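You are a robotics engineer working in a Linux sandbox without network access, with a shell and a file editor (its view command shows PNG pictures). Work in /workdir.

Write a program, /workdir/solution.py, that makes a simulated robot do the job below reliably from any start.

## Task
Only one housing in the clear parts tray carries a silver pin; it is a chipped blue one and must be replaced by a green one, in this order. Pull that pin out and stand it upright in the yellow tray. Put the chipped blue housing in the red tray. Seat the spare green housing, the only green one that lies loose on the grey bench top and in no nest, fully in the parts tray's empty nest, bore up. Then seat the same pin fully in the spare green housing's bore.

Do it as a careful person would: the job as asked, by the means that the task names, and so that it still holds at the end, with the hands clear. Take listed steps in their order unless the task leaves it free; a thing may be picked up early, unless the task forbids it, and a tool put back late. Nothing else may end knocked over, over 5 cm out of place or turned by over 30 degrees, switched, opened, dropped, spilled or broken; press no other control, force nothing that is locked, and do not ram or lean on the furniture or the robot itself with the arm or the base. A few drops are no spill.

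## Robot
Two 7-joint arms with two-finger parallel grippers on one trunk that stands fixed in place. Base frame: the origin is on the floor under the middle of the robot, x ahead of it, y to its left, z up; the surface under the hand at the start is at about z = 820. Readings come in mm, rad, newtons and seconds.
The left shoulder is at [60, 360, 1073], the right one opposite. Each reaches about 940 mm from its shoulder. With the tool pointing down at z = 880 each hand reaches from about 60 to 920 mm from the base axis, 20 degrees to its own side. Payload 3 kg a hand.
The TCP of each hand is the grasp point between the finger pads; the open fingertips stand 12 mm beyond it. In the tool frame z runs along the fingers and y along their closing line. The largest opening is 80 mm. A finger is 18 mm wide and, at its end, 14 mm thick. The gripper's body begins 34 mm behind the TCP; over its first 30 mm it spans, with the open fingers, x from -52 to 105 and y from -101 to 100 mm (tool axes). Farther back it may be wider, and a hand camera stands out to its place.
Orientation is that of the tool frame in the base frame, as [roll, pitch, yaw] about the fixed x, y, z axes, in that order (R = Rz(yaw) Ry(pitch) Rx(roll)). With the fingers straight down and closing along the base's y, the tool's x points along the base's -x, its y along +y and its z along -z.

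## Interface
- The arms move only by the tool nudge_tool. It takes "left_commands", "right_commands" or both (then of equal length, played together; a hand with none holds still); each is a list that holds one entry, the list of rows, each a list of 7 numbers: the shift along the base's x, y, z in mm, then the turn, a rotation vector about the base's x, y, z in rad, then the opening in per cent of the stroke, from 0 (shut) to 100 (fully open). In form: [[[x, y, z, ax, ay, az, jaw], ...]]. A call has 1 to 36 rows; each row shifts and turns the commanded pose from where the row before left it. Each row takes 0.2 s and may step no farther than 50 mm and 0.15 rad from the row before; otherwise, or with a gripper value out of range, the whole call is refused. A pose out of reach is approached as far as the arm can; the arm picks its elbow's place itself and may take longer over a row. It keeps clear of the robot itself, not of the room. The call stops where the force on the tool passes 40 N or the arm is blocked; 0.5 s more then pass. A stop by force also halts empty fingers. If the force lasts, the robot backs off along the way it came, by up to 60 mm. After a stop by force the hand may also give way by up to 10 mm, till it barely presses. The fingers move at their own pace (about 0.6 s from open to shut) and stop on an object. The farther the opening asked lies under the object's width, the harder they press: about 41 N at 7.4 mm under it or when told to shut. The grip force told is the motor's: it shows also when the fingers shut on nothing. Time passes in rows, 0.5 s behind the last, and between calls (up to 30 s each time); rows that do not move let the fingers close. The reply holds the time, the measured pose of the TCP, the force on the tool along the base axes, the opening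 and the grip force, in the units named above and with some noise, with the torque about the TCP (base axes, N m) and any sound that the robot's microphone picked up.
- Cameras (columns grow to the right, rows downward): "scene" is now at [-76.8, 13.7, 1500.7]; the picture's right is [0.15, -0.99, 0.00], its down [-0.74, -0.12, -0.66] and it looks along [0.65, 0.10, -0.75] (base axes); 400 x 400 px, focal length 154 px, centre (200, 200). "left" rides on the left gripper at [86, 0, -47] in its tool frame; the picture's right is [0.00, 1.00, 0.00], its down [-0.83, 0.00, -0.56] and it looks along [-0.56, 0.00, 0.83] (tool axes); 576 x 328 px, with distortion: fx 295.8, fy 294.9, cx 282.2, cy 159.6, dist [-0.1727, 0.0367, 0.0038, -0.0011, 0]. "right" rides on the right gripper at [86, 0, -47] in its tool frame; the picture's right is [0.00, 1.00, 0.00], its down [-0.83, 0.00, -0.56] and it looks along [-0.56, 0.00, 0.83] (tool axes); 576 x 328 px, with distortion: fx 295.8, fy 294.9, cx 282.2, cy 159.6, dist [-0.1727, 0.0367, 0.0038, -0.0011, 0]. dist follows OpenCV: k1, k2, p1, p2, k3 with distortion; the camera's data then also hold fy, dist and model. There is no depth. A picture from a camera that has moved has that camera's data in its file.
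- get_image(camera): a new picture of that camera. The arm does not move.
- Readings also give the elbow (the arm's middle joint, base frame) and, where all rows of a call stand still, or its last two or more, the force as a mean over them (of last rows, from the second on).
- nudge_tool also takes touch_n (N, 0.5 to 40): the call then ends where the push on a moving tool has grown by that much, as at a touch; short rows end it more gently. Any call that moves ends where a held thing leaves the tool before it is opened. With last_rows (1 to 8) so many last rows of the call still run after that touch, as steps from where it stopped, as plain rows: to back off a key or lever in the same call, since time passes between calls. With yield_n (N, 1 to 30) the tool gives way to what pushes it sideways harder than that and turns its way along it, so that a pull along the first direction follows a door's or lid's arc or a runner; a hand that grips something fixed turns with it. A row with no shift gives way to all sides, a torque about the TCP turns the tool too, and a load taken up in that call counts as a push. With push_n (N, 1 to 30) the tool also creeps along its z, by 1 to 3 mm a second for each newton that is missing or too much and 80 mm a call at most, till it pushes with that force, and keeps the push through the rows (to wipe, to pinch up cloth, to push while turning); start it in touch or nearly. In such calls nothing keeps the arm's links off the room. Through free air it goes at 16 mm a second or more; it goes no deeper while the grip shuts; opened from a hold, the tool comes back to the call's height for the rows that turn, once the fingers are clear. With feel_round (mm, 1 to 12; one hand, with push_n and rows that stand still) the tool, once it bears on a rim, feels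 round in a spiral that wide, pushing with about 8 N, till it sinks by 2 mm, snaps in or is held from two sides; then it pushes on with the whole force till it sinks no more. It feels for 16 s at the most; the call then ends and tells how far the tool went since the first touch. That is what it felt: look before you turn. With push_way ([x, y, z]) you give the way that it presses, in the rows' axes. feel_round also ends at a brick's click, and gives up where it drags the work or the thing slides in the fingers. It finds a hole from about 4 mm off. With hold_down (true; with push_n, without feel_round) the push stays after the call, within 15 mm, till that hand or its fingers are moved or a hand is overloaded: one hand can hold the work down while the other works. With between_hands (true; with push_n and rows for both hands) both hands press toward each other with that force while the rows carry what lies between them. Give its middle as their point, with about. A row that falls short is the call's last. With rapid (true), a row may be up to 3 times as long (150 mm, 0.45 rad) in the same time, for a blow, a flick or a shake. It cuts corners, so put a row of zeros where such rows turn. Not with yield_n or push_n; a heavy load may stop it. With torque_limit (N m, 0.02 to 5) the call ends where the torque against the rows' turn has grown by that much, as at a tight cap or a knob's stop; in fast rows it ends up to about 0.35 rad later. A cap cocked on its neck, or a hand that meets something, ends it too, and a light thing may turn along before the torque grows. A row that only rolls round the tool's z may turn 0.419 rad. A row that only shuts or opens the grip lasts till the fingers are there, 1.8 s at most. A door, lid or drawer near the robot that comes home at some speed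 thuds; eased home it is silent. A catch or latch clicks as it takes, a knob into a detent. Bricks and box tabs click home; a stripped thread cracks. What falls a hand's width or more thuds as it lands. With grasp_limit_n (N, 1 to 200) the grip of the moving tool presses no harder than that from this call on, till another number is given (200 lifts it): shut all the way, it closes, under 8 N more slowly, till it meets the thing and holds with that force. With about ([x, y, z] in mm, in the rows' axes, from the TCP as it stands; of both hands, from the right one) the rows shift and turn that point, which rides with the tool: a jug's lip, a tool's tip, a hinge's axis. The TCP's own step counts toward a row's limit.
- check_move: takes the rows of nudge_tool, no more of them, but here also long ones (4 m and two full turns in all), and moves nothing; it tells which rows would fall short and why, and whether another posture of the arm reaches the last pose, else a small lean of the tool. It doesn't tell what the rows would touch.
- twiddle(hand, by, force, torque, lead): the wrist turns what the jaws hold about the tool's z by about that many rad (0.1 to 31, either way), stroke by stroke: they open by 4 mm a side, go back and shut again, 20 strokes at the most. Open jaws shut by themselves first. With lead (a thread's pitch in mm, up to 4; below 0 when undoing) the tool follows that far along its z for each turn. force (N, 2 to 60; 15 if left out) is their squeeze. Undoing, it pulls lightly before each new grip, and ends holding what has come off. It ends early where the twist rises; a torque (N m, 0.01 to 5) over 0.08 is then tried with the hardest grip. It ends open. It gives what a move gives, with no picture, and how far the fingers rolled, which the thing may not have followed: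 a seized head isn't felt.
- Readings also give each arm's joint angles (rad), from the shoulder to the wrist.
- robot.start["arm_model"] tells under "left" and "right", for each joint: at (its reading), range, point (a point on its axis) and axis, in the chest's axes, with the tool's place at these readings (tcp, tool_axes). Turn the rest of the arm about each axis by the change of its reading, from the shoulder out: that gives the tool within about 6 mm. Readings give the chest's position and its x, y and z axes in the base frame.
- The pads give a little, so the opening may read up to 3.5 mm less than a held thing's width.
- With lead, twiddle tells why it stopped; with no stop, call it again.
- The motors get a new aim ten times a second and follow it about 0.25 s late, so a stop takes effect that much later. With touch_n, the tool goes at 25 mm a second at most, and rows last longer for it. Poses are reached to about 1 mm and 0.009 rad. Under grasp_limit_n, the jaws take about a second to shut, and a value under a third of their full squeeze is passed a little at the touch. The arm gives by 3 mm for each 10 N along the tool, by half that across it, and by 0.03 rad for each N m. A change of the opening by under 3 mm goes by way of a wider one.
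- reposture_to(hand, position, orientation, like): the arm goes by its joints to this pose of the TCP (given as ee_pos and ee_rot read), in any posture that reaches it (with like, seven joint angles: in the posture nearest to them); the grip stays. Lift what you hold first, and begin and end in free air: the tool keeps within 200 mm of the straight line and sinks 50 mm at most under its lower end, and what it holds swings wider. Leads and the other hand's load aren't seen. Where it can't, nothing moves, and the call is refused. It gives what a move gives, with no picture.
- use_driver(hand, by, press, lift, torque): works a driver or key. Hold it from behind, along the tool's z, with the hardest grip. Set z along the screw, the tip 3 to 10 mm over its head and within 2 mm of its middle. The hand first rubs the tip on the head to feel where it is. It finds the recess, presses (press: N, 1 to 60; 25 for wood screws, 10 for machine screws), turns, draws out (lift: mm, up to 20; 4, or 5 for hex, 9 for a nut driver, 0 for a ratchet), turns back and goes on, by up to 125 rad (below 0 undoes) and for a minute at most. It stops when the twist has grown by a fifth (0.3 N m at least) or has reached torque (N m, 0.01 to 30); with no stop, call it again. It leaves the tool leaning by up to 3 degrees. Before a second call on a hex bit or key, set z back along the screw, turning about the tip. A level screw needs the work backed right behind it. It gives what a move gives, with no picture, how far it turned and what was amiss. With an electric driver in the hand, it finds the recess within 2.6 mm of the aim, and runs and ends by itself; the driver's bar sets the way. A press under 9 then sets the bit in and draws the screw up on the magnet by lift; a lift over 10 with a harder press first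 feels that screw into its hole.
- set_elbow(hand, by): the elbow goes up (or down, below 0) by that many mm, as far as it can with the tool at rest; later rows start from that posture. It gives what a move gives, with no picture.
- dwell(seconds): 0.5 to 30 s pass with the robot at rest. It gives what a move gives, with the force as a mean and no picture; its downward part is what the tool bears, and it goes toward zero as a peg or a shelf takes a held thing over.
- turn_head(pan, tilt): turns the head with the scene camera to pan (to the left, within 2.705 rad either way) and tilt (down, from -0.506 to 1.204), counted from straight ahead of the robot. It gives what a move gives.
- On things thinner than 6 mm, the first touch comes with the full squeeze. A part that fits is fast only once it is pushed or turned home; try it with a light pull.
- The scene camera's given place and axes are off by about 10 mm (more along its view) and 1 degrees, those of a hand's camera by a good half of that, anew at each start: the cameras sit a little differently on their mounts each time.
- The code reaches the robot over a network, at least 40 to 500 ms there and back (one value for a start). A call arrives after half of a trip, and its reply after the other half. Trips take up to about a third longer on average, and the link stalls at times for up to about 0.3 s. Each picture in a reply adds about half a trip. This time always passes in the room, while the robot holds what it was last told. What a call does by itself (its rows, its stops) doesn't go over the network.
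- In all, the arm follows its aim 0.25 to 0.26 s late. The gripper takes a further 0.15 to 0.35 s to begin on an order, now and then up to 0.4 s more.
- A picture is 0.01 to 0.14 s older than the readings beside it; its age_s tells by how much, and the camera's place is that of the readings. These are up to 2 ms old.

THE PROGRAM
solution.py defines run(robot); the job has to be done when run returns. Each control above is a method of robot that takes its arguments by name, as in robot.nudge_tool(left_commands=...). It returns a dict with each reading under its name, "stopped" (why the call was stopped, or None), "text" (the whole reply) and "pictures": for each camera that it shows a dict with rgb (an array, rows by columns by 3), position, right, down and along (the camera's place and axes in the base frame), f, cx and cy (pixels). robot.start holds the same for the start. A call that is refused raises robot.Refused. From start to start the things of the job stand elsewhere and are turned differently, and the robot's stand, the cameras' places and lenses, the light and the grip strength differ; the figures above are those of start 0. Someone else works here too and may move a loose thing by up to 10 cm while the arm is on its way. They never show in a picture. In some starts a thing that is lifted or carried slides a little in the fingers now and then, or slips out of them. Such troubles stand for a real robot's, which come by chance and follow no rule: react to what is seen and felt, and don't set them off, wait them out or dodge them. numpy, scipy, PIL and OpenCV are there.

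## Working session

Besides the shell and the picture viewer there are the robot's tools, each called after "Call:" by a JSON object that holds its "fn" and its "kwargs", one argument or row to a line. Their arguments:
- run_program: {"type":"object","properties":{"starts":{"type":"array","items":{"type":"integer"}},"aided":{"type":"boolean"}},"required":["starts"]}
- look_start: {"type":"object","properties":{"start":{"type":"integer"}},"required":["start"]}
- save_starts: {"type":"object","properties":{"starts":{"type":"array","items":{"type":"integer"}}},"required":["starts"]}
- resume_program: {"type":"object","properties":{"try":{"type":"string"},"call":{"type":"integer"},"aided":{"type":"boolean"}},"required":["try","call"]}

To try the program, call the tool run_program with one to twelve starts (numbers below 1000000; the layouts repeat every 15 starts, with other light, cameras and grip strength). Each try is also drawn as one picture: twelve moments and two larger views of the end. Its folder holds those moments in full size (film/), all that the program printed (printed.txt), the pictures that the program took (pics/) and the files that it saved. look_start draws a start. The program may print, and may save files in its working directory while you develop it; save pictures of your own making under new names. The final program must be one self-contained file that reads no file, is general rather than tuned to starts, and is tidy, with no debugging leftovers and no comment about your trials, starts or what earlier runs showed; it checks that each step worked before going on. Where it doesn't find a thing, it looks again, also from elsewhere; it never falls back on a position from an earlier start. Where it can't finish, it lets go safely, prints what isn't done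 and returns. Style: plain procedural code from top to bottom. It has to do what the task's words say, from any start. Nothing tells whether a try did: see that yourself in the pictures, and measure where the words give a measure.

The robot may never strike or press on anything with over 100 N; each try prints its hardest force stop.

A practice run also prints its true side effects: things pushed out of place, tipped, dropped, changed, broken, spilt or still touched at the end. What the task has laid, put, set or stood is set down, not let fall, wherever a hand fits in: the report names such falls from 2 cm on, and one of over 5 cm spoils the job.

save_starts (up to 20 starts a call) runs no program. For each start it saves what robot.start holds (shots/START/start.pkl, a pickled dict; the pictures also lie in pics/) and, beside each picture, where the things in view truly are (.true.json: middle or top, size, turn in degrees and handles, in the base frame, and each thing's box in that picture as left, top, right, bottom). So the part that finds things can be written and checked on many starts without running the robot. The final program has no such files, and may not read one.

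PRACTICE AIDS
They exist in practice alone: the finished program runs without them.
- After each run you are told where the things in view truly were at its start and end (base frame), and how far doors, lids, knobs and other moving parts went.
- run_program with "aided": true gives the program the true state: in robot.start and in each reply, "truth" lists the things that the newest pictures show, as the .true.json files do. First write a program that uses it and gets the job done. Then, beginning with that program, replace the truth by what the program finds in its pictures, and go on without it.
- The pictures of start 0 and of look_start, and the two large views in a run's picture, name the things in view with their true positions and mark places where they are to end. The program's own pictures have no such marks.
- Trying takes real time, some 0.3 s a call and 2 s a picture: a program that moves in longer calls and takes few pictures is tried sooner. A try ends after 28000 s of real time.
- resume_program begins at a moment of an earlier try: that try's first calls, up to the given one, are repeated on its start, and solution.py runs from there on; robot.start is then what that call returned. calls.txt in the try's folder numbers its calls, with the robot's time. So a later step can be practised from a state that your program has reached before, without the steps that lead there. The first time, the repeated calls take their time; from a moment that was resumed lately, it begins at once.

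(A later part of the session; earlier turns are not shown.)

```bash
cd /workdir/dev; cat build.sh debug_tail.py h_drop.py ev.sh lg.sh tr.sh off.py ed.py; ls /workdir /workdir/tries 2>/dev/null | head -80; nproc; free -g; df -h /workdir
```

```text
#!/bin/sh
cd /workdir/dev; cat src/*.py > /workdir/solution.py
[ "$1" = final ] || cat debug_tail.py >> /workdir/solution.py
[ -n "$2" ] && cat "$2" >> /workdir/solution.py
python3 -m pyflakes /workdir/solution.py 2>/dev/null; python3 -c "import ast;ast.parse(open('/workdir/solution.py').read())"; wc -l /workdir/solution.py


# ---- dev only
import pickle as _pk, sys as _sys, traceback as _tb, builtins as _bi
np.set_printoptions(precision=1, suppress=True, linewidth=200)
_LOG = open('log.txt', 'w', buffering=1)
_S = {'n': 0, 'call': 0, 'truth': None, 'clock': 0}
def _log(*a): _LOG.write(' '.join(map(str, a)) + '\n')
def print(*a): _log('PRINT', *a); _bi.print('%.0f' % _S['clock'], *a)
def _who():
    return '>'.join(f.name for f in _tb.extract_stack()[:-2] if f.name in globals() and not f.name.startswith('_') and f.name not in ('run', 'attempt', 'play', 'look', 'put_in_tray', 'travel', 'move', 'pick', 'look_from_above', 'look_from_two_sides'))[-44:]
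def _things():
    return ' '.join('%s%s y%s t%s' % (t['name'][:5], [round(x) for x in t['centre']], t['yaw'], t['tilt']) for t in _S['truth'] or [] if t['name'][:5] in ('short', 'chipp', 'spare'))
class _Robot:
    def __init__(s, r): s.r = r; s.start = r.start; s.Refused = r.Refused
    def __getattr__(s, name):
        def call(**kw):
            _S['call'] += 1
            r = getattr(s.r, name)(**kw); job = _S.get('job')
            if r.get('truth'): _S['truth'] = r['truth']
            _S['clock'] = r.get('clock', _S['clock'])
            if name == 'get_image':
                _S['n'] += 1; h = job['hand']
                _pk.dump(dict(pictures=r['pictures'], truth=r.get('truth'), last={k: v for k, v in job['reply'].items() if k not in ('pictures', 'truth', 'arm_model')}, mount=job['arms'][h]['mount'].copy(), camera_at=job['arms'][h]['camera_at'], nest=job['nest'], trays=dict(job.get('trays', {})), who=_who()), open('p%03d.pkl' % _S['n'], 'wb'))
                _log('#%d   PIC %d' % (_S['call'], _S['n']), _who(), _things() if r.get('truth') else '')
            elif name == 'nudge_tool':
                h = job['hand']; rows = np.array(kw[h + '_commands'][0]); e = r[h + '_ee_rot']
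                _log('#%d %.1f' % (_S['call'], r['clock']), _who(), h[0], len(rows), np.array(r[h + '_ee_pos']), 'miss', np.array(r[h + '_ee_pos']) - job['reply'][h + '_ee_pos'] - rows[:, :3].sum(0), 'h%.1f l%.1f' % (np.degrees(e[2]), -np.degrees(e[1])), 'F', r[h + '_contact_force'], 'w', r[h + '_gripper_width'], 'q', np.array(r[h + '_joint angles']), (r['stopped'] or '')[:110].replace('the force on the tool changed by as much as was asked', 'TOUCH')[15:60], [l for l in r['text'].split('\n') if not l.startswith(('left', 'right', 'chest', 'head', 'clock', 'stop'))] or '')
            else:
                _log('#%d' % _S['call'], name, r['text'][:160] if name == 'check_move' else '')
            return r
        return call
def _wrap(name):
    f = globals()[name]
    def g(*a, **k):
        r = f(*a, **k)
        if name == 'fit_pose' and 'reaches' in k: pass
        elif name == 'fit_pose':
            p = compose(a[0][0]['tool'], r[0]) if k.get('held') or len(a) > 4 else r[0]
            _log('        fit', a[1], 'x%d' % len(a[0]), p[1], 'yaw %.1f tilt %.1f q %.2f' % (np.degrees(yaw_of(p[0])), np.degrees(tilt_of(p[0])), r[1]), r[0][1] if k.get('held') else '')
        elif name == 'matches': _log('        matches', a[1]['kind'], ['%.2f %s t%.0f' % (q, middle_of(a[1]['kind'], p), np.degrees(tilt_of(p[0]))) for q, p in r[:3]])
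        elif name in ('resting_pose', 'way_into_the_open', 'grasp_heading'): _log('       ', name, r)
        elif name == 'calibrate': _log('        cal z %.1f q %.2f' % r, a[0][0]['mount'][:3], a[0][0]['mount'][3:] * 1e3)
        else: _log('       ', name, [x for x in a if isinstance(x, str)], str(r).replace('array', '')[:300])
        return r
    globals()[name] = g
for _n in ('fit_pose', 'calibrate', 'tray_in_view', 'blue_candidates', 'matches', 'resting_pose', 'way_into_the_open', 'grasp_heading'): _wrap(_n)
_attempt = attempt
def attempt(job, *a):
    _S['job'] = job
    return _attempt(job, *a)
_run = run
def run(robot):
    try: _run(_Robot(robot))
    except Exception as e: _log(_tb.format_exc()); _bi.print('CRASH', repr(e)[:150])

# ---- dev harness: let go of the part somewhere on each main carry
_travel = travel
_DROPS = {}
def travel(job, place, heading, lean=LEAN):
    step = job['todo'][0][0] if job['todo'] else ''
    if not _DROPS:
        _DROPS['rng'] = np.random.default_rng(int(abs(job['robot'].start['left_ee_pos'][0] * 1000)))
    if job['held'] and not job['held']['astray'] and step not in _DROPS and job['held']['kind'] in _KINDS and apart(place, hand_pose(job)[1]) > 120:
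        _DROPS[step] = 1
        rows = rows_to(job, route(job, place, heading, lean), 30.0)
        path = np.cumsum(np.linalg.norm(np.array(rows)[:, :2], axis=1) + 3)
        k = int(np.searchsorted(path, _DROPS['rng'].uniform(0, path[-1])))
        rows = [list(r) for r in rows[:k + 2]] + still(job, 1)
        for r in rows[k:]: r[6] = (GRIP_WIDTH[job['held']['kind']] + 12) / 0.8
        _log('DROP', job['held']['kind'])
        for first in range(0, len(rows), 36):
            job['reply'] = job['robot'].nudge_tool(**{job['hand'] + '_commands': [rows[first:first + 36]]})
            arm(job)["heading"] += sum(row[5] for row in rows[first:first + 36]) / 2
            arm(job)["heading"] = hand_pose(job)[2]
        play(job, still(job, 4))
        raise RuntimeError('harness: did not drop')
    return _travel(job, place, heading, lean)
_KINDS = ('pin', 'blue', 'green')
#!/bin/sh
# ev.sh run : events of the recovery
grep -E -B1 "PRINT|DROP" /workdir/runs/$1/log.txt | grep -v '^--' | sed -E 's/ q \[[^]]*\]//; s/miss \[[^]]*\] //; s/ +/ /g; s/; the commanded.*//' | cut -c1-${2:-170}
#!/bin/sh
# lg.sh run from_call to_call [width]
awk -v a="$2" -v b="$3" '/^#/{n=substr($1,2)+0} n>=a&&n<=b' /workdir/runs/$1/log.txt | sed -E 's/ q \[[^]]*\]//; s/miss \[[^]]*\] //; s/ [a-z_>]*>([a-z_]+) / \1 /; s/ +/ /g; s/; the commanded.*//; s/\.0\b//g' | cut -c1-${4:-150}
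#!/bin/sh
# tr.sh run kind(short|chipp|spare): every change of the part's true place, with events
awk -v k="$2" '/^#/{n=$1} /PRINT|DROP/{s=substr($0,1,6) substr($0,index($0,": ")+1,60); if(s!=ls)print n, s; ls=s} /PIC/{i=index($0,k"["); if(i){s=substr($0,i); match(s,/ t[0-9]+/); s=substr(s,6,RSTART+RLENGTH-6); if(s!=l && $4 !~ /look_in_hand|find_tray|look_at_nest/){w=$4; sub(/.*>/,"",w); print n, "p"$3, w, s; l=s; ls=""}}}' /workdir/runs/$1/log.txt
import glob,pickle,time,os,sys
import numpy as np
np.set_printoptions(precision=2,suppress=True,linewidth=190)
for _f in sorted(glob.glob('/workdir/dev/src/*.py')): exec(open(_f).read())
def load_old(d,n,m):
    r=pickle.load(open(glob.glob(f'/workdir/runs/{d}/p??_{n}.pkl')[0],'rb'));h=list(r['pictures'])[0]
    v=make_view(r['pictures'][h],m,r['last'][h+'_gripper_width']);v['raw']=r['pictures'][h]['rgb'];v['truth']=r.get('truth');return v
def tru(v,n):
    t=[t for t in v['truth'] if t['name'].startswith(n)][0]
    c=np.array(t.get('centre',t.get('top')),float)
    if 'foot_top_z' in t:c[2]=t['foot_top_z'][0]
    return c,np.radians(t['yaw']),t.get('tilt')
def draw(v,parts,k=3,box=None):
    im=cv2.resize(v['raw'],None,fx=k,fy=k,interpolation=cv2.INTER_CUBIC);P=[]
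    for kind,pose in parts:
        pts,_=outline(v,kind,pose)
        if len(pts)==0:continue
        uv=project(v,apply(pose,pts));P.append(uv)
        for p in uv:cv2.circle(im,tuple(np.round(p*k+(k-1)/2).astype(int)),1,(255,0,0),-1)
    if box:
        c=np.vstack(P).mean(0) if P else np.array([288,164.]);x=int(np.clip(c[0]-box/2,0,576-box))*k;y=int(np.clip(c[1]-box/2,0,328-box))*k;im=im[y:y+box*k,x:x+box*k]
    return im
def show(ims,cols,f='/tmp/a.png'):
    ims=list(ims);ims+=[np.zeros_like(ims[0])]*(-len(ims)%cols)
    cv2.imwrite(f,np.vstack([np.hstack(ims[i:i+cols]) for i in range(0,len(ims),cols)])[...,::-1])
def load(d,n,m=None):
    r=pickle.load(open(f'/workdir/runs/{d}/p%03d.pkl'%n,'rb'));h=list(r['pictures'])[0]
    v=make_view(r['pictures'][h],np.zeros(6)) if h=='scene' else make_view(r['pictures'][h],r['mount'] if m is None else m,r['last'][h+'_gripper_width'],r.get('camera_at',np.array([85.9,0,-47.5])))
    v['nest_pose']=r.get('nest');v['trays']=r.get('trays');v['raw']=r['pictures'][h]['rgb'];v['truth']=r.get('truth');v['who']=r['who'];v['last']=r['last'];return v
def pics(d): return range(1,len(glob.glob(f'/workdir/runs/{d}/p???.pkl'))+1)
import re
def drops(pattern='01[23]_*'):
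    out=[]
    for d in sorted(glob.glob('/workdir/runs/'+pattern)):
        d=d.split('/')[-1];L=open(f'/workdir/runs/{d}/log.txt').read().split('\n')
        for k,l in enumerate(L):
            if l.startswith('DROP'):
                kind=l.split()[1];t=eval(l[l.index('['):])[0]
                num=lambda ls:[int(re.search(r'PIC (\d+)',x).group(1)) for x in ls if 'PIC' in x and 'over_bench' not in x]
                out.append((d,kind,t,num(L[:k])[-1:]+num(L[k:])[:2]))
    return out
def rep(f,a,b):
    p='/workdir/dev/src/'+f;s=open(p).read();assert s.count(a)==1,(s.count(a),a);open(p,'w').write(s.replace(a,b))
def sub(f,a,b,new):
    p='/workdir/dev/src/'+f;s=open(p).read();i=s.index(a);j=s.index(b,i+1) if b else len(s);open(p,'w').write(s[:i]+new+s[j:])
/workdir:
dev
pics
runs
shots
solution.py
start0
2
               total        used        free      shared  buff/cache   available
Mem:               3           0           3           0           0           3
Swap:              0           0           0
Filesystem      Size  Used Avail Use% Mounted on
/dev/vda        252G  4.9G   77G   6% /
```

```bash
cd /workdir/dev; cp -r src src_v3; ./build.sh final
```

```text
1424 /workdir/solution.py
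```

Call:
{"fn": "run_program", "kwargs": {
  "starts": [100,101,102,103,104,105,106,107,108,109,110,111]
}}

```text
start 100: the program ran to its end; ended at 211 s after 118 calls; force stops 0; side effects: none; picture: runs/020_start100/film.png
truly, at the start (base frame, mm): short aluminium pin middle [871.0, 129.0, 911.0], turned -90.0 degrees; hold tray top [590.0, 145.0, 822.0], turned -90.0 degrees; chipped bearing housing middle [871.0, 129.0, 898.0], turned -90.0 degrees; reject tray middle [590.0, -135.0, 837.0], turned -90.0 degrees; spare bearing housing middle [280.0, 219.0, 830.0], turned 127.0 degrees; middle left green nest top [871.0, 129.0, 887.0], turned -90.0 degrees; bore top [280.0, 219.0, 820.0], turned 147.0 degrees; beacon switch middle [555.0, 372.0, 880.0], turned to 90.0 degrees (shut 0.0, open 90.0); camera switch middle [555.0, 425.0, 880.0], turned to 90.0 degrees (shut 0.0, open 90.0); recipe dial middle [555.0, 317.0, 880.0], turned to -45.0 degrees (shut -45.0, open 45.0); bearing housing middle [772.0, -218.0, 898.0], turned -90.0 degrees; bearing housing middle [772.0, -136.0, 898.0], turned -91.0 degrees; inspect button middle [555.0, 262.0, 880.0], slid to -0.0 (shut 0.0, open 4.0); bearing housing middle [772.0, -298.0, 898.0], turned -90.0 degrees; aluminium pin middle [637.0, -249.0, 853.0], turned -90.0 degrees; bearing housing middle [772.0, -31.0, 897.0], turned -90.0 degrees
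truly, at the end (base frame, mm): short aluminium pin middle [869.0, 129.0, 911.0], turned -90.0 degrees; hold tray top [590.0, 145.0, 822.0], turned -90.0 degrees; chipped bearing housing middle [590.0, -135.0, 835.0], turned -124.0 degrees; reject tray middle [590.0, -135.0, 837.0], turned -90.0 degrees; spare bearing housing middle [869.0, 129.0, 897.0], turned -90.0 degrees; middle left green nest top [871.0, 129.0, 887.0], turned -90.0 degrees; bore top [869.0, 129.0, 887.0], turned -70.0 degrees; camera data plug middle [540.0, -483.0, 877.0], turned 90.0 degrees; camera switch middle [555.0, 425.0, 880.0], turned to 90.0 degrees (shut 0.0, open 90.0); laptop power plug middle [540.0, -397.0, 865.0], turned 90.0 degrees; beacon switch middle [555.0, 372.0, 880.0], turned to 90.0 degrees (shut 0.0, open 90.0); laptop middle [719.0, -717.0, 973.0], turned -122.0 degrees; aluminium pin middle [585.0, -301.0, 853.0], turned -90.0 degrees; aluminium pin middle [533.0, -249.0, 853.0], turned -90.0 degrees; pin block middle [585.0, -275.0, 832.0], turned 0.0 degrees
truly, parts that move: beacon switch turns from 0 (shut) to 90 (open) degrees: 90 at the start, 90 to 90 on the way, 90 at the end; camera switch turns from 0 (shut) to 90 (open) degrees: 90 at the start, 90 to 90 on the way, 90 at the end; recipe dial turns from -45 (shut) to 45 (open) degrees: -45 at the start, -45 to -45 on the way, -45 at the end; inspect button slides from 0 (shut) to 4 (open) mm: -0 at the start, -0 to -0 on the way, -0 at the end
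The job is done.

start 101: the program ran to its end; ended at 290 s after 143 calls; force stops 0; side effects: none; picture: runs/020_start101/film.png
truly, at the start (base frame, mm): short aluminium pin middle [871.0, 179.0, 911.0], turned -90.0 degrees; hold tray top [590.0, 195.0, 822.0], turned -90.0 degrees; chipped bearing housing middle [871.0, 179.0, 898.0], turned -90.0 degrees; reject tray middle [590.0, -85.0, 837.0], turned -90.0 degrees; spare bearing housing middle [339.0, -149.0, 830.0], turned 53.0 degrees; middle left green nest top [871.0, 179.0, 887.0], turned -90.0 degrees; bore top [339.0, -149.0, 820.0], turned 73.0 degrees; aluminium pin middle [533.0, -199.0, 853.0], turned -90.0 degrees; inspect button middle [555.0, 312.0, 880.0], slid to -0.0 (shut 0.0, open 4.0); aluminium pin middle [585.0, -251.0, 853.0], turned -90.0 degrees; recipe dial middle [555.0, 367.0, 880.0], turned to -45.0 degrees (shut -45.0, open 45.0); laptop power plug middle [540.0, -347.0, 865.0], turned 90.0 degrees; aluminium pin middle [637.0, -199.0, 853.0], turned -90.0 degrees; pin block middle [585.0, -225.0, 832.0], turned 0.0 degrees; hold tray middle [590.0, 195.0, 837.0], turned -90.0 degrees; beacon switch middle [555.0, 422.0, 880.0], turned to 90.0 degrees (shut 0.0, open 90.0)
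truly, at the end (base frame, mm): short aluminium pin middle [873.0, 178.0, 911.0], turned -91.0 degrees; hold tray top [590.0, 195.0, 822.0], turned -90.0 degrees; chipped bearing housing middle [589.0, -87.0, 835.0], turned -127.0 degrees; reject tray middle [590.0, -85.0, 837.0], turned -90.0 degrees; spare bearing housing middle [872.0, 178.0, 897.0], turned 90.0 degrees; middle left green nest top [871.0, 179.0, 887.0], turned -90.0 degrees; bore top [872.0, 178.0, 887.0], turned 110.0 degrees; camera data plug middle [540.0, -433.0, 877.0], turned 90.0 degrees; laptop power plug middle [540.0, -347.0, 865.0], turned 90.0 degrees; laptop middle [719.0, -667.0, 973.0], turned -122.0 degrees; aluminium pin middle [585.0, -251.0, 853.0], turned -90.0 degrees
truly, parts that move: inspect button slides from 0 (shut) to 4 (open) mm: -0 at the start, -0 to -0 on the way, -0 at the end; recipe dial turns from -45 (shut) to 45 (open) degrees: -45 at the start, -45 to -45 on the way, -45 at the end; beacon switch turns from 0 (shut) to 90 (open) degrees: 90 at the start, 90 to 90 on the way, 90 at the end; camera switch turns from 0 (shut) to 90 (open) degrees: 90 at the start, 90 to 90 on the way, 90 at the end
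seating the spare housing in the nest: the spare housing slipped out of the fingers
The job is done.

start 102: the program ran to its end; ended at 668 s after 385 calls; force stops 0; side effects: spare housing is still touched; picture: runs/020_start102/film.png
truly, at the start (base frame, mm): short aluminium pin middle [871.0, 179.0, 911.0], turned -90.0 degrees; hold tray top [590.0, 195.0, 822.0], turned -90.0 degrees; chipped bearing housing middle [871.0, 179.0, 898.0], turned -90.0 degrees; reject tray middle [590.0, -85.0, 837.0], turned -90.0 degrees; spare bearing housing middle [369.0, 63.0, 830.0], turned 113.0 degrees; middle left green nest top [871.0, 179.0, 887.0], turned -90.0 degrees; bore top [369.0, 63.0, 820.0], turned 133.0 degrees; recipe dial middle [555.0, 367.0, 880.0], turned to -45.0 degrees (shut -45.0, open 45.0); beacon switch middle [555.0, 422.0, 880.0], turned to 90.0 degrees (shut 0.0, open 90.0); inspect button middle [555.0, 312.0, 880.0], slid to -0.0 (shut 0.0, open 4.0); camera switch middle [555.0, 475.0, 880.0], turned to 90.0 degrees (shut 0.0, open 90.0); bearing housing middle [772.0, -168.0, 898.0], turned -90.0 degrees; bearing housing middle [772.0, -86.0, 898.0], turned -91.0 degrees; aluminium pin middle [637.0, -199.0, 853.0], turned -90.0 degrees; aluminium pin middle [533.0, -199.0, 853.0], turned -90.0 degrees; bearing housing middle [772.0, -248.0, 898.0], turned -90.0 degrees
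truly, at the end (base frame, mm): short aluminium pin middle [591.0, 193.0, 848.0], turned -106.0 degrees; hold tray top [590.0, 195.0, 822.0], turned -90.0 degrees; chipped bearing housing middle [591.0, -85.0, 835.0], turned -127.0 degrees; reject tray middle [590.0, -85.0, 837.0], turned -90.0 degrees; spare bearing housing middle [409.0, 33.0, 893.0], turned 124.0 degrees; middle left green nest top [871.0, 179.0, 887.0], turned -90.0 degrees; bore top [402.0, 28.0, 898.0], turned 114.0 degrees; pass tray middle [590.0, 55.0, 837.0], turned -90.0 degrees; hold tray middle [590.0, 195.0, 837.0], turned -90.0 degrees; aluminium pin middle [533.0, -199.0, 853.0], turned -90.0 degrees; camera data plug middle [540.0, -433.0, 877.0], turned 90.0 degrees; pin block middle [585.0, -225.0, 832.0], turned 0.0 degrees; inspect button middle [555.0, 312.0, 880.0], slid to -0.0 (shut 0.0, open 4.0); aluminium pin middle [637.0, -199.0, 853.0], turned -90.0 degrees; aluminium pin middle [585.0, -251.0, 853.0], turned -90.0 degrees; laptop power plug middle [540.0, -347.0, 865.0], turned 90.0 degrees
truly, parts that move: recipe dial turns from -45 (shut) to 45 (open) degrees: -45 at the start, -45 to -45 on the way, -45 at the end; beacon switch turns from 0 (shut) to 90 (open) degrees: 90 at the start, 90 to 90 on the way, 90 at the end; inspect button slides from 0 (shut) to 4 (open) mm: -0 at the start, -0 to -0 on the way, -0 at the end; camera switch turns from 0 (shut) to 90 (open) degrees: 90 at the start, 90 to 90 on the way, 90 at the end
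standing the pin in the yellow tray: the pin slipped out of the fingers
seating the spare housing in the nest: the spare housing slipped out of the fingers
seating the spare housing in the nest: the spare housing did not touch the bench
seating the spare housing in the nest: the spare housing did not touch the bench
seating the spare housing in the nest: the spare housing did not touch the bench
seating the spare housing in the nest: the spare housing did not touch the bench
seating the spare housing in the nest: the spare housing did not touch the bench
seating the spare housing in the nest: the spare housing did not touch the bench
seating the spare housing in the nest: the spare housing did not touch the bench
seating the spare housing in the nest: the spare housing did not touch the bench
seating the spare housing in the nest: the spare housing did not touch the bench
seating the spare housing in the nest: the spare housing did not touch the bench
seating the spare housing in the nest: the spare housing did not touch the bench
seating the spare housing in the nest: the spare housing did not touch the bench
seating the spare housing in the nest: the spare housing did not touch the bench
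seating the spare housing in the nest: the spare housing did not touch the bench
seating the spare housing in the nest: the spare housing did not touch the bench
seating the spare housing in the nest: the spare housing did not touch the bench
seating the spare housing in the nest: the spare housing did not touch the bench
seating the spare housing in the nest: the spare housing did not touch the bench
seating the spare housing in the nest: the spare housing did not touch the bench
seating the spare housing in the nest: the spare housing did not touch the bench
seating the spare housing in the nest: the spare housing did not touch the bench
seating the spare housing in the nest: the spare housing did not touch the bench
clearing the hands: the spare housing did not touch the bench
clearing the hands: the spare housing did not touch the bench
clearing the hands: the spare housing did not touch the bench
Not done: seating the spare housing in the nest; seating the pin in the spare housing

start 103: the program ran to its end; ended at 214 s after 120 calls; force stops 0; side effects: none; picture: runs/020_start103/film.png
truly, at the start (base frame, mm): short aluminium pin middle [871.0, 129.0, 911.0], turned -90.0 degrees; hold tray top [590.0, 145.0, 822.0], turned -90.0 degrees; chipped bearing housing middle [871.0, 129.0, 898.0], turned -90.0 degrees; reject tray middle [590.0, -135.0, 837.0], turned -90.0 degrees; spare bearing housing middle [294.0, 43.0, 830.0], turned 138.0 degrees; middle left green nest top [871.0, 129.0, 887.0], turned -90.0 degrees; bore top [294.0, 43.0, 820.0], turned 158.0 degrees; recipe dial middle [555.0, 317.0, 880.0], turned to -45.0 degrees (shut -45.0, open 45.0); beacon switch middle [555.0, 372.0, 880.0], turned to 90.0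 degrees (shut 0.0, open 90.0); inspect button middle [555.0, 262.0, 880.0], slid to -0.0 (shut 0.0, open 4.0); camera switch middle [555.0, 425.0, 880.0], turned to 90.0 degrees (shut 0.0, open 90.0); bearing housing middle [772.0, -218.0, 898.0], turned -90.0 degrees; bearing housing middle [772.0, -298.0, 898.0], turned -90.0 degrees; aluminium pin middle [637.0, -249.0, 853.0], turned -90.0 degrees; bearing housing middle [772.0, -136.0, 898.0], turned -91.0 degrees; aluminium pin middle [585.0, -301.0, 853.0], turned -90.0 degrees
truly, at the end (base frame, mm): short aluminium pin middle [872.0, 130.0, 911.0], turned -89.0 degrees; hold tray top [590.0, 145.0, 822.0], turned -90.0 degrees; chipped bearing housing middle [589.0, -136.0, 835.0], turned -124.0 degrees; reject tray middle [590.0, -135.0, 837.0], turned -90.0 degrees; spare bearing housing middle [871.0, 130.0, 897.0], turned 90.0 degrees; middle left green nest top [871.0, 129.0, 887.0], turned -90.0 degrees; bore top [871.0, 130.0, 887.0], turned 110.0 degrees; camera data plug middle [540.0, -483.0, 877.0], turned 90.0 degrees; laptop power plug middle [540.0, -397.0, 865.0], turned 90.0 degrees; beacon switch middle [555.0, 372.0, 880.0], turned to 90.0 degrees (shut 0.0, open 90.0); laptop middle [719.0, -717.0, 973.0], turned -122.0 degrees; aluminium pin middle [585.0, -301.0, 853.0], turned -90.0 degrees; aluminium pin middle [533.0, -249.0, 853.0], turned -90.0 degrees; pin block middle [585.0, -275.0, 832.0], turned 0.0 degrees
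truly, parts that move: recipe dial turns from -45 (shut) to 45 (open) degrees: -45 at the start, -45 to -45 on the way, -45 at the end; beacon switch turns from 0 (shut) to 90 (open) degrees: 90 at the start, 90 to 90 on the way, 90 at the end; inspect button slides from 0 (shut) to 4 (open) mm: -0 at the start, -0 to -0 on the way, -0 at the end; camera switch turns from 0 (shut) to 90 (open) degrees: 90 at the start, 90 to 90 on the way, 90 at the end
The job is done.

start 104: the program ran to its end; ended at 230 s after 136 calls; force stops 0; side effects: none; picture: runs/020_start104/film.png
truly, at the start (base frame, mm): short aluminium pin middle [871.0, 79.0, 911.0], turned -90.0 degrees; hold tray top [590.0, 95.0, 822.0], turned -90.0 degrees; chipped bearing housing middle [871.0, 79.0, 898.0], turned -90.0 degrees; reject tray middle [590.0, -185.0, 837.0], turned -90.0 degrees; spare bearing housing middle [316.0, 27.0, 830.0], turned -139.0 degrees; middle left green nest top [871.0, 79.0, 887.0], turned -90.0 degrees; bore top [316.0, 27.0, 820.0], turned -119.0 degrees; inspect button middle [555.0, 212.0, 880.0], slid to -0.0 (shut 0.0, open 4.0); recipe dial middle [555.0, 267.0, 880.0], turned to -45.0 degrees (shut -45.0, open 45.0); beacon switch middle [555.0, 322.0, 880.0], turned to 90.0 degrees (shut 0.0, open 90.0); camera switch middle [555.0, 375.0, 880.0], turned to 90.0 degrees (shut 0.0, open 90.0); hold tray middle [590.0, 95.0, 837.0], turned -90.0 degrees; aluminium pin middle [533.0, -299.0, 853.0], turned -90.0 degrees; bearing housing middle [772.0, -186.0, 898.0], turned -91.0 degrees; aluminium pin middle [637.0, -299.0, 853.0], turned -90.0 degrees; bearing housing middle [772.0, -268.0, 898.0], turned -90.0 degrees
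truly, at the end (base frame, mm): short aluminium pin middle [872.0, 81.0, 911.0], turned -90.0 degrees; hold tray top [590.0, 95.0, 822.0], turned -90.0 degrees; chipped bearing housing middle [591.0, -186.0, 835.0], turned -122.0 degrees; reject tray middle [590.0, -185.0, 837.0], turned -90.0 degrees; spare bearing housing middle [872.0, 81.0, 897.0], turned -90.0 degrees; middle left green nest top [871.0, 79.0, 887.0], turned -90.0 degrees; bore top [872.0, 81.0, 887.0], turned -70.0 degrees; camera data plug middle [540.0, -533.0, 877.0], turned 90.0 degrees; laptop power plug middle [540.0, -447.0, 865.0], turned 90.0 degrees; camera switch middle [555.0, 375.0, 880.0], turned to 90.0 degrees (shut 0.0, open 90.0); aluminium pin middle [585.0, -351.0, 853.0], turned -90.0 degrees; aluminium pin middle [533.0, -299.0, 853.0], turned -90.0 degrees; recipe dial middle [555.0, 267.0, 880.0], turned to -45.0 degrees (shut -45.0, open 45.0); pin block middle [585.0, -325.0, 832.0], turned 0.0 degrees; laptop middle [719.0, -767.0, 973.0], turned -122.0 degrees; aluminium pin middle [637.0, -299.0, 853.0], turned -90.0 degrees
truly, parts that move: inspect button slides from 0 (shut) to 4 (open) mm: -0 at the start, -0 to -0 on the way, -0 at the end; recipe dial turns from -45 (shut) to 45 (open) degrees: -45 at the start, -45 to -45 on the way, -45 at the end; beacon switch turns from 0 (shut) to 90 (open) degrees: 90 at the start, 90 to 90 on the way, 90 at the end; camera switch turns from 0 (shut) to 90 (open) degrees: 90 at the start, 90 to 90 on the way, 90 at the end
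seating the spare housing in the nest: the spare housing is no longer where it was
The job is done.

start 105: the program ran to its end; ended at 240 s after 141 calls; force stops 0; side effects: none; picture: runs/020_start105/film.png
truly, at the start (base frame, mm): short aluminium pin middle [871.0, 129.0, 911.0], turned -90.0 degrees; hold tray top [453.0, 167.0, 823.0], turned -88.0 degrees; chipped bearing housing middle [871.0, 129.0, 898.0], turned -90.0 degrees; reject tray middle [590.0, -135.0, 837.0], turned -90.0 degrees; spare bearing housing middle [277.0, 145.0, 830.0], turned -66.0 degrees; middle left green nest top [871.0, 129.0, 887.0], turned -90.0 degrees; bore top [277.0, 145.0, 820.0], turned -46.0 degrees; recipe dial middle [555.0, 317.0, 880.0], turned to -45.0 degrees (shut -45.0, open 45.0); beacon switch middle [555.0, 372.0, 880.0], turned to 90.0 degrees (shut 0.0, open 90.0); inspect button middle [555.0, 262.0, 880.0], slid to -0.0 (shut 0.0, open 4.0); camera switch middle [555.0, 425.0, 880.0], turned to 90.0 degrees (shut 0.0, open 90.0); bearing housing middle [772.0, -136.0, 898.0], turned -91.0 degrees; aluminium pin middle [533.0, -249.0, 853.0], turned -90.0 degrees; aluminium pin middle [637.0, -249.0, 853.0], turned -90.0 degrees; bearing housing middle [772.0, -218.0, 898.0], turned -90.0 degrees; aluminium pin middle [585.0, -301.0, 853.0], turned -90.0 degrees
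truly, at the end (base frame, mm): short aluminium pin middle [873.0, 129.0, 911.0], turned -93.0 degrees; hold tray top [453.0, 167.0, 823.0], turned -88.0 degrees; chipped bearing housing middle [589.0, -134.0, 835.0], turned -125.0 degrees; reject tray middle [590.0, -135.0, 837.0], turned -90.0 degrees; spare bearing housing middle [873.0, 129.0, 897.0], turned -90.0 degrees; middle left green nest top [871.0, 129.0, 887.0], turned -90.0 degrees; bore top [873.0, 129.0, 887.0], turned -70.0 degrees; camera data plug middle [540.0, -483.0, 877.0], turned 90.0 degrees; camera switch middle [555.0, 425.0, 880.0], turned to 90.0 degrees (shut 0.0, open 90.0); laptop power plug middle [540.0, -397.0, 865.0], turned 90.0 degrees; beacon switch middle [555.0, 372.0, 880.0], turned to 90.0 degrees (shut 0.0, open 90.0); laptop middle [719.0, -717.0, 973.0], turned -122.0 degrees; aluminium pin middle [585.0, -301.0, 853.0], turned -90.0 degrees; aluminium pin middle [533.0, -249.0, 853.0], turned -90.0 degrees; pin block middle [585.0, -275.0, 832.0], turned 0.0 degrees
truly, parts that move: recipe dial turns from -45 (shut) to 45 (open) degrees: -45 at the start, -45 to -45 on the way, -45 at the end; beacon switch turns from 0 (shut) to 90 (open) degrees: 90 at the start, 90 to 90 on the way, 90 at the end; inspect button slides from 0 (shut) to 4 (open) mm: -0 at the start, -0 to -0 on the way, -0 at the end; camera switch turns from 0 (shut) to 90 (open) degrees: 90 at the start, 90 to 90 on the way, 90 at the end
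seating the spare housing in the nest: the spare housing is no longer where it was
The job is done.

start 106: the program ran to its end; ended at 303 s after 140 calls; force stops 0; side effects: none; picture: runs/020_start106/film.png
truly, at the start (base frame, mm): short aluminium pin middle [871.0, 79.0, 911.0], turned -90.0 degrees; hold tray top [590.0, 95.0, 822.0], turned -90.0 degrees; chipped bearing housing middle [871.0, 79.0, 898.0], turned -90.0 degrees; reject tray middle [590.0, -185.0, 837.0], turned -90.0 degrees; spare bearing housing middle [350.0, 176.0, 830.0], turned -42.0 degrees; middle left green nest top [871.0, 79.0, 887.0], turned -90.0 degrees; bore top [350.0, 176.0, 820.0], turned -22.0 degrees; camera switch middle [555.0, 375.0, 880.0], turned to 90.0 degrees (shut 0.0, open 90.0); beacon switch middle [555.0, 322.0, 880.0], turned to 90.0 degrees (shut 0.0, open 90.0); aluminium pin middle [533.0, -299.0, 853.0], turned -90.0 degrees; aluminium pin middle [637.0, -299.0, 853.0], turned -90.0 degrees; recipe dial middle [555.0, 267.0, 880.0], turned to -45.0 degrees (shut -45.0, open 45.0); aluminium pin middle [585.0, -351.0, 853.0], turned -90.0 degrees; bearing housing middle [772.0, -268.0, 898.0], turned -90.0 degrees; pin block middle [585.0, -325.0, 832.0], turned 0.0 degrees; inspect button middle [555.0, 212.0, 880.0], slid to -0.0 (shut 0.0, open 4.0)
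truly, at the end (base frame, mm): short aluminium pin middle [873.0, 81.0, 911.0], turned -87.0 degrees; hold tray top [590.0, 95.0, 822.0], turned -90.0 degrees; chipped bearing housing middle [591.0, -189.0, 835.0], turned -126.0 degrees; reject tray middle [590.0, -185.0, 837.0], turned -90.0 degrees; spare bearing housing middle [873.0, 81.0, 897.0], turned -90.0 degrees; middle left green nest top [871.0, 79.0, 887.0], turned -90.0 degrees; bore top [873.0, 81.0, 887.0], turned -70.0 degrees; camera data plug middle [540.0, -533.0, 877.0], turned 90.0 degrees; laptop power plug middle [540.0, -447.0, 865.0], turned 90.0 degrees; aluminium pin middle [585.0, -351.0, 853.0], turned -90.0 degrees; aluminium pin middle [533.0, -299.0, 853.0], turned -90.0 degrees; pin block middle [585.0, -325.0, 832.0], turned 0.0 degrees; laptop middle [719.0, -767.0, 973.0], turned -122.0 degrees; aluminium pin middle [637.0, -299.0, 853.0], turned -90.0 degrees
truly, parts that move: camera switch turns from 0 (shut) to 90 (open) degrees: 90 at the start, 90 to 90 on the way, 90 at the end; beacon switch turns from 0 (shut) to 90 (open) degrees: 90 at the start, 90 to 90 on the way, 90 at the end; recipe dial turns from -45 (shut) to 45 (open) degrees: -45 at the start, -45 to -45 on the way, -45 at the end; inspect button slides from 0 (shut) to 4 (open) mm: -0 at the start, -0 to -0 on the way, -0 at the end
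seating the spare housing in the nest: the spare housing is no longer where it was
The job is done.

start 107: the program ran to its end; ended at 328 s after 185 calls; force stops 0; side effects: none; picture: runs/020_start107/film.png
truly, at the start (base frame, mm): short aluminium pin middle [871.0, 129.0, 911.0], turned -90.0 degrees; hold tray top [590.0, 145.0, 822.0], turned -90.0 degrees; chipped bearing housing middle [871.0, 129.0, 898.0], turned -90.0 degrees; reject tray middle [590.0, -135.0, 837.0], turned -90.0 degrees; spare bearing housing middle [378.0, 95.0, 830.0], turned -67.0 degrees; middle left green nest top [871.0, 129.0, 887.0], turned -90.0 degrees; bore top [378.0, 95.0, 820.0], turned -47.0 degrees; recipe dial middle [555.0, 317.0, 880.0], turned to -45.0 degrees (shut -45.0, open 45.0); beacon switch middle [555.0, 372.0, 880.0], turned to 90.0 degrees (shut 0.0, open 90.0); inspect button middle [555.0, 262.0, 880.0], slid to -0.0 (shut 0.0, open 4.0); camera switch middle [555.0, 425.0, 880.0], turned to 90.0 degrees (shut 0.0, open 90.0); aluminium pin middle [533.0, -249.0, 853.0], turned -90.0 degrees; aluminium pin middle [637.0, -249.0, 853.0], turned -90.0 degrees; aluminium pin middle [585.0, -301.0, 853.0], turned -90.0 degrees; bearing housing middle [772.0, -136.0, 898.0], turned -91.0 degrees; pin block middle [585.0, -275.0, 832.0], turned 0.0 degrees
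truly, at the end (base frame, mm): short aluminium pin middle [870.0, 129.0, 911.0], turned 91.0 degrees; hold tray top [590.0, 145.0, 822.0], turned -90.0 degrees; chipped bearing housing middle [592.0, -137.0, 835.0], turned -124.0 degrees; reject tray middle [590.0, -135.0, 837.0], turned -90.0 degrees; spare bearing housing middle [870.0, 129.0, 897.0], turned -90.0 degrees; middle left green nest top [871.0, 129.0, 887.0], turned -90.0 degrees; bore top [870.0, 129.0, 887.0], turned -70.0 degrees; camera data plug middle [540.0, -483.0, 877.0], turned 90.0 degrees; camera switch middle [555.0, 425.0, 880.0], turned to 90.0 degrees (shut 0.0, open 90.0); laptop power plug middle [540.0, -397.0, 865.0], turned 90.0 degrees; beacon switch middle [555.0, 372.0, 880.0], turned to 90.0 degrees (shut 0.0, open 90.0); recipe dial middle [555.0, 317.0, 880.0], turned to -45.0 degrees (shut -45.0, open 45.0); laptop middle [719.0, -717.0, 973.0], turned -122.0 degrees; inspect button middle [555.0, 262.0, 880.0], slid to -0.0 (shut 0.0, open 4.0); aluminium pin middle [585.0, -301.0, 853.0], turned -90.0 degrees; aluminium pin middle [533.0, -249.0, 853.0], turned -90.0 degrees
truly, parts that move: recipe dial turns from -45 (shut) to 45 (open) degrees: -45 at the start, -45 to -45 on the way, -45 at the end; beacon switch turns from 0 (shut) to 90 (open) degrees: 90 at the start, 90 to 90 on the way, 90 at the end; inspect button slides from 0 (shut) to 4 (open) mm: -0 at the start, -0 to -0 on the way, -0 at the end; camera switch turns from 0 (shut) to 90 (open) degrees: 90 at the start, 90 to 90 on the way, 90 at the end
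seating the pin in the spare housing: the pin slipped out of the fingers
The job is done.

start 108: the program ran to its end; ended at 231 s after 127 calls; force stops 0; side effects: none; picture: runs/020_start108/film.png
truly, at the start (base frame, mm): short aluminium pin middle [871.0, -71.0, 911.0], turned -90.0 degrees; hold tray top [400.0, 3.0, 822.0], turned -164.0 degrees; chipped bearing housing middle [871.0, -71.0, 898.0], turned -90.0 degrees; reject tray middle [590.0, -335.0, 837.0], turned -90.0 degrees; spare bearing housing middle [350.0, -228.0, 830.0], turned -118.0 degrees; middle left green nest top [871.0, -71.0, 887.0], turned -90.0 degrees; bore top [350.0, -228.0, 820.0], turned -98.0 degrees; aluminium pin middle [533.0, -449.0, 853.0], turned -90.0 degrees; hold tray middle [400.0, 3.0, 837.0], turned -164.0 degrees; aluminium pin middle [585.0, -501.0, 853.0], turned -90.0 degrees; aluminium pin middle [637.0, -449.0, 853.0], turned -90.0 degrees; pin block middle [585.0, -475.0, 832.0], turned 0.0 degrees; laptop power plug middle [540.0, -597.0, 865.0], turned 90.0 degrees; inspect button middle [555.0, 62.0, 880.0], slid to -0.0 (shut 0.0, open 4.0); recipe dial middle [555.0, 117.0, 880.0], turned to -45.0 degrees (shut -45.0, open 45.0); beacon switch middle [555.0, 172.0, 880.0], turned to 90.0 degrees (shut 0.0, open 90.0)
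truly, at the end (base frame, mm): short aluminium pin middle [871.0, -72.0, 911.0], turned -90.0 degrees; hold tray top [400.0, 3.0, 822.0], turned -164.0 degrees; chipped bearing housing middle [589.0, -335.0, 835.0], turned -160.0 degrees; reject tray middle [590.0, -335.0, 837.0], turned -90.0 degrees; spare bearing housing middle [871.0, -72.0, 897.0], turned 90.0 degrees; middle left green nest top [871.0, -71.0, 887.0], turned -90.0 degrees; bore top [871.0, -72.0, 887.0], turned 110.0 degrees; laptop power plug middle [540.0, -597.0, 865.0], turned 90.0 degrees; aluminium pin middle [533.0, -449.0, 853.0], turned -90.0 degrees; camera data plug middle [540.0, -683.0, 877.0], turned 90.0 degrees; aluminium pin middle [585.0, -501.0, 853.0], turned -90.0 degrees; pin block middle [585.0, -475.0, 832.0], turned 0.0 degrees; aluminium pin middle [637.0, -449.0, 853.0], turned -90.0 degrees; camera switch middle [555.0, 225.0, 880.0], turned to 90.0 degrees (shut 0.0, open 90.0); bearing housing middle [772.0, -498.0, 898.0], turned -90.0 degrees
truly, parts that move: inspect button slides from 0 (shut) to 4 (open) mm: -0 at the start, -0 to -0 on the way, -0 at the end; recipe dial turns from -45 (shut) to 45 (open) degrees: -45 at the start, -45 to -45 on the way, -45 at the end; beacon switch turns from 0 (shut) to 90 (open) degrees: 90 at the start, 90 to 90 on the way, 90 at the end; camera switch turns from 0 (shut) to 90 (open) degrees: 90 at the start, 90 to 90 on the way, 90 at the end
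The job is done.

start 109: the program ran to its end; ended at 227 s after 127 calls; force stops 0; side effects: none; picture: runs/020_start109/film.png
truly, at the start (base frame, mm): short aluminium pin middle [871.0, 129.0, 911.0], turned -90.0 degrees; hold tray top [590.0, 145.0, 822.0], turned -90.0 degrees; chipped bearing housing middle [871.0, 129.0, 898.0], turned -90.0 degrees; reject tray middle [590.0, -135.0, 837.0], turned -90.0 degrees; spare bearing housing middle [302.0, -97.0, 830.0], turned -77.0 degrees; middle left green nest top [871.0, 129.0, 887.0], turned -90.0 degrees; bore top [302.0, -97.0, 820.0], turned -57.0 degrees; bearing housing middle [772.0, -136.0, 898.0], turned -91.0 degrees; bearing housing middle [772.0, -218.0, 898.0], turned -90.0 degrees; aluminium pin middle [637.0, -249.0, 853.0], turned -90.0 degrees; bearing housing middle [772.0, -298.0, 898.0], turned -90.0 degrees; bearing housing middle [772.0, -31.0, 897.0], turned -90.0 degrees; aluminium pin middle [533.0, -249.0, 853.0], turned -90.0 degrees; aluminium pin middle [585.0, -301.0, 853.0], turned -90.0 degrees; recipe dial middle [555.0, 317.0, 880.0], turned to -45.0 degrees (shut -45.0, open 45.0); pin block middle [585.0, -275.0, 832.0], turned 0.0 degrees
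truly, at the end (base frame, mm): short aluminium pin middle [872.0, 129.0, 911.0], turned -90.0 degrees; hold tray top [590.0, 145.0, 822.0], turned -90.0 degrees; chipped bearing housing middle [588.0, -133.0, 835.0], turned -124.0 degrees; reject tray middle [590.0, -135.0, 837.0], turned -90.0 degrees; spare bearing housing middle [872.0, 129.0, 897.0], turned -89.0 degrees; middle left green nest top [871.0, 129.0, 887.0], turned -90.0 degrees; bore top [872.0, 129.0, 887.0], turned -69.0 degrees; camera data plug middle [540.0, -483.0, 877.0], turned 90.0 degrees; laptop power plug middle [540.0, -397.0, 865.0], turned 90.0 degrees; laptop middle [719.0, -717.0, 973.0], turned -122.0 degrees; aluminium pin middle [585.0, -301.0, 853.0], turned -90.0 degrees; aluminium pin middle [533.0, -249.0, 853.0], turned -90.0 degrees; pin block middle [585.0, -275.0, 832.0], turned 0.0 degrees
truly, parts that move: recipe dial turns from -45 (shut) to 45 (open) degrees: -45 at the start, -45 to -45 on the way, -45 at the end; inspect button slides from 0 (shut) to 4 (open) mm: -0 at the start, -0 to -0 on the way, -0 at the end; beacon switch turns from 0 (shut) to 90 (open) degrees: 90 at the start, 90 to 90 on the way, 90 at the end; camera switch turns from 0 (shut) to 90 (open) degrees: 90 at the start, 90 to 90 on the way, 90 at the end
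The job is done.

start 110: the program ran to its end; ended at 240 s after 131 calls; force stops 0; side effects: none; picture: runs/020_start110/film.png
truly, at the start (base frame, mm): short aluminium pin middle [871.0, 129.0, 911.0], turned -90.0 degrees; hold tray top [395.0, 208.0, 822.0], turned -44.0 degrees; chipped bearing housing middle [871.0, 129.0, 898.0], turned -90.0 degrees; reject tray middle [590.0, -135.0, 837.0], turned -90.0 degrees; spare bearing housing middle [438.0, -27.0, 830.0], turned 84.0 degrees; middle left green nest top [871.0, 129.0, 887.0], turned -90.0 degrees; bore top [438.0, -27.0, 820.0], turned 104.0 degrees; inspect button middle [555.0, 262.0, 880.0], slid to -0.0 (shut 0.0, open 4.0); recipe dial middle [555.0, 317.0, 880.0], turned to -45.0 degrees (shut -45.0, open 45.0); beacon switch middle [555.0, 372.0, 880.0], turned to 90.0 degrees (shut 0.0, open 90.0); aluminium pin middle [533.0, -249.0, 853.0], turned -90.0 degrees; hold tray middle [395.0, 208.0, 837.0], turned -44.0 degrees; camera switch middle [555.0, 425.0, 880.0], turned to 90.0 degrees (shut 0.0, open 90.0); aluminium pin middle [637.0, -249.0, 853.0], turned -90.0 degrees; aluminium pin middle [585.0, -301.0, 853.0], turned -90.0 degrees; pin block middle [585.0, -275.0, 832.0], turned 0.0 degrees
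truly, at the end (base frame, mm): short aluminium pin middle [872.0, 131.0, 911.0], turned -87.0 degrees; hold tray top [395.0, 208.0, 822.0], turned -44.0 degrees; chipped bearing housing middle [590.0, -135.0, 835.0], turned -124.0 degrees; reject tray middle [590.0, -135.0, 837.0], turned -90.0 degrees; spare bearing housing middle [871.0, 131.0, 897.0], turned 90.0 degrees; middle left green nest top [871.0, 129.0, 887.0], turned -90.0 degrees; bore top [871.0, 131.0, 887.0], turned 110.0 degrees; camera data plug middle [540.0, -483.0, 877.0], turned 90.0 degrees; laptop power plug middle [540.0, -397.0, 865.0], turned 90.0 degrees; laptop middle [719.0, -717.0, 973.0], turned -122.0 degrees; aluminium pin middle [585.0, -301.0, 853.0], turned -90.0 degrees; aluminium pin middle [533.0, -249.0, 853.0], turned -90.0 degrees; pin block middle [585.0, -275.0, 832.0], turned 0.0 degrees
truly, parts that move: inspect button slides from 0 (shut) to 4 (open) mm: -0 at the start, -0 to -0 on the way, -0 at the end; recipe dial turns from -45 (shut) to 45 (open) degrees: -45 at the start, -45 to -45 on the way, -45 at the end; beacon switch turns from 0 (shut) to 90 (open) degrees: 90 at the start, 90 to 90 on the way, 90 at the end; camera switch turns from 0 (shut) to 90 (open) degrees: 90 at the start, 90 to 90 on the way, 90 at the end
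The job is done.

start 111: the program ran to its end; ended at 208 s after 124 calls; force stops 0; side effects: none; picture: runs/020_start111/film.png
truly, at the start (base frame, mm): short aluminium pin middle [871.0, 129.0, 911.0], turned -90.0 degrees; hold tray top [590.0, 145.0, 822.0], turned -90.0 degrees; chipped bearing housing middle [871.0, 129.0, 898.0], turned -90.0 degrees; reject tray middle [616.0, -139.0, 837.0], turned -88.0 degrees; spare bearing housing middle [374.0, 155.0, 830.0], turned -51.0 degrees; middle left green nest top [871.0, 129.0, 887.0], turned -90.0 degrees; bore top [374.0, 155.0, 820.0], turned -31.0 degrees; recipe dial middle [555.0, 317.0, 880.0], turned to -45.0 degrees (shut -45.0, open 45.0); beacon switch middle [555.0, 372.0, 880.0], turned to 90.0 degrees (shut 0.0, open 90.0); inspect button middle [555.0, 262.0, 880.0], slid to -0.0 (shut 0.0, open 4.0); aluminium pin middle [533.0, -249.0, 853.0], turned -90.0 degrees; camera switch middle [555.0, 425.0, 880.0], turned to 90.0 degrees (shut 0.0, open 90.0); aluminium pin middle [637.0, -249.0, 853.0], turned -90.0 degrees; aluminium pin middle [585.0, -301.0, 853.0], turned -90.0 degrees; bearing housing middle [772.0, -136.0, 898.0], turned -91.0 degrees; pin block middle [585.0, -275.0, 832.0], turned 0.0 degrees
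truly, at the end (base frame, mm): short aluminium pin middle [871.0, 131.0, 911.0], turned -90.0 degrees; hold tray top [590.0, 145.0, 822.0], turned -90.0 degrees; chipped bearing housing middle [615.0, -138.0, 835.0], turned -126.0 degrees; reject tray middle [616.0, -139.0, 837.0], turned -88.0 degrees; spare bearing housing middle [871.0, 130.0, 897.0], turned 90.0 degrees; middle left green nest top [871.0, 129.0, 887.0], turned -90.0 degrees; bore top [871.0, 130.0, 887.0], turned 110.0 degrees; camera data plug middle [540.0, -483.0, 877.0], turned 90.0 degrees; laptop power plug middle [540.0, -397.0, 865.0], turned 90.0 degrees; recipe dial middle [555.0, 317.0, 880.0], turned to -45.0 degrees (shut -45.0, open 45.0); laptop middle [719.0, -717.0, 973.0], turned -122.0 degrees; inspect button middle [555.0, 262.0, 880.0], slid to -0.0 (shut 0.0, open 4.0); aluminium pin middle [585.0, -301.0, 853.0], turned -90.0 degrees; aluminium pin middle [533.0, -249.0, 853.0], turned -90.0 degrees; pin block middle [585.0, -275.0, 832.0], turned 0.0 degrees
truly, parts that move: recipe dial turns from -45 (shut) to 45 (open) degrees: -45 at the start, -45 to -45 on the way, -45 at the end; beacon switch turns from 0 (shut) to 90 (open) degrees: 90 at the start, 90 to 90 on the way, 90 at the end; inspect button slides from 0 (shut) to 4 (open) mm: -0 at the start, -0 to -0 on the way, -0 at the end; camera switch turns from 0 (shut) to 90 (open) degrees: 90 at the start, 90 to 90 on the way, 90 at the end
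The job is done.
```

```bash
cd /workdir/runs/020_start102; ls; ls pics | wc -l; head -c 1500 calls.txt; echo; sed -n '150,215p' calls.txt | cut -c1-260
```

```text
calls.txt
film
film.png
pics
printed.txt
solution.py
258
1 4.8 s nudge_tool
2 5.9 s turn_head
3 10.7 s nudge_tool
4 10.8 s get_image
5 16.5 s nudge_tool
6 16.6 s get_image
7 19.5 s nudge_tool
8 19.6 s get_image
9 21.7 s nudge_tool
10 21.7 s get_image
11 33.1 s nudge_tool
12 33.2 s get_image
13 34.3 s nudge_tool
14 35.7 s nudge_tool
15 35.8 s get_image
16 36.8 s nudge_tool
17 38.1 s nudge_tool
18 39.5 s nudge_tool
19 40.9 s nudge_tool
20 43.5 s nudge_tool
21 44.7 s dwell
22 45.6 s nudge_tool
23 47.6 s nudge_tool
24 47.7 s get_image
25 49.9 s nudge_tool
26 50.0 s get_image
27 63.0 s nudge_tool
28 63.1 s get_image
29 65.1 s nudge_tool
30 65.2 s get_image
31 69.5 s nudge_tool
32 69.6 s get_image
33 71.7 s nudge_tool
34 71.7 s get_image
35 76.9 s nudge_tool
36 76.9 s get_image
37 79.8 s nudge_tool
38 79.9 s get_image
39 85.4 s nudge_tool
40 85.5 s get_image
41 87.6 s nudge_tool
42 87.7 s get_image
43 101.9 s nudge_tool
44 102.0 s get_image
45 104.5 s nudge_tool
46 104.6 s get_image
47 112.6 s nudge_tool
48 112.7 s get_image
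49 114.7 s nudge_tool
50 114.8 s get_image
51 127.2 s nudge_tool
52 127.3 s get_image
53 129.4 s nudge_tool
54 129.5 s get_image
55 138.0 s nudge_tool
56 138.1 s get_image
57 140.1 s nudge_tool
58 140.2 s get_image
59 149.0 s nudge_tool
60 149.1 s get_image
61 152.4 s nudge_tool
62 152.5 s get_image
63 165.7 s nudge_tool
64 165.7 s get_image
65 167.8 s nudge_tool
66 167.9 s get_image
67 176.4 s nudge_tool
68 176.5 s get_image
69 178.7 s nudge_tool
70 178.8 s get_image
71 186.8 s nudge_tool
72 186.9 s get_image
73 189
150 370.3 s get_image
151 371.2 s nudge_tool
152 372.6 s nudge_tool
153 374.3 s nudge_tool
154 375.7 s nudge_tool
155 379.9 s nudge_tool
156 379.9 s get_image
157 382.8 s nudge_tool
158 383.9 s nudge_tool
159 384.0 s get_image
160 385.8 s nudge_tool
161 385.9 s get_image
162 387.4 s nudge_tool
163 388.8 s nudge_tool
164 388.9 s get_image
165 391.1 s nudge_tool
166 391.2 s get_image
167 396.1 s nudge_tool
168 396.2 s get_image
169 398.2 s nudge_tool
170 398.3 s get_image
171 406.6 s nudge_tool
172 406.7 s get_image
173 409.2 s nudge_tool
174 409.3 s get_image
175 415.0 s check_move
176 417.8 s nudge_tool
177 417.9 s get_image
178 418.8 s nudge_tool
179 420.3 s nudge_tool
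180 420.4 s get_image
181 421.4 s nudge_tool
182 422.7 s nudge_tool
183 424.6 s nudge_tool
184 426.0 s nudge_tool
185 428.5 s nudge_tool
186 429.5 s set_elbow
187 430.4 s nudge_tool
188 431.5 s set_elbow
189 432.3 s nudge_tool
190 433.6 s set_elbow
191 434.5 s nudge_tool
192 435.3 s set_elbow
193 436.3 s nudge_tool
194 437.8 s set_elbow
195 442.1 s reposture_to
196 443.3 s dwell
197 444.2 s nudge_tool
198 446.2 s nudge_tool
199 446.3 s get_image
200 448.4 s nudge_tool
201 448.6 s get_image
202 464.6 s nudge_tool
203 464.7 s get_image
204 467.1 s nudge_tool
205 467.2 s get_image
206 474.5 s check_move
207 479.2 s nudge_tool
208 480.2 s nudge_tool
209 482.8 s nudge_tool
210 484.7 s nudge_tool
211 486.1 s nudge_tool
212 489.9 s nudge_tool
213 491.9 s nudge_tool
214 492.0 s get_image
215 494.8 s nudge_tool
```

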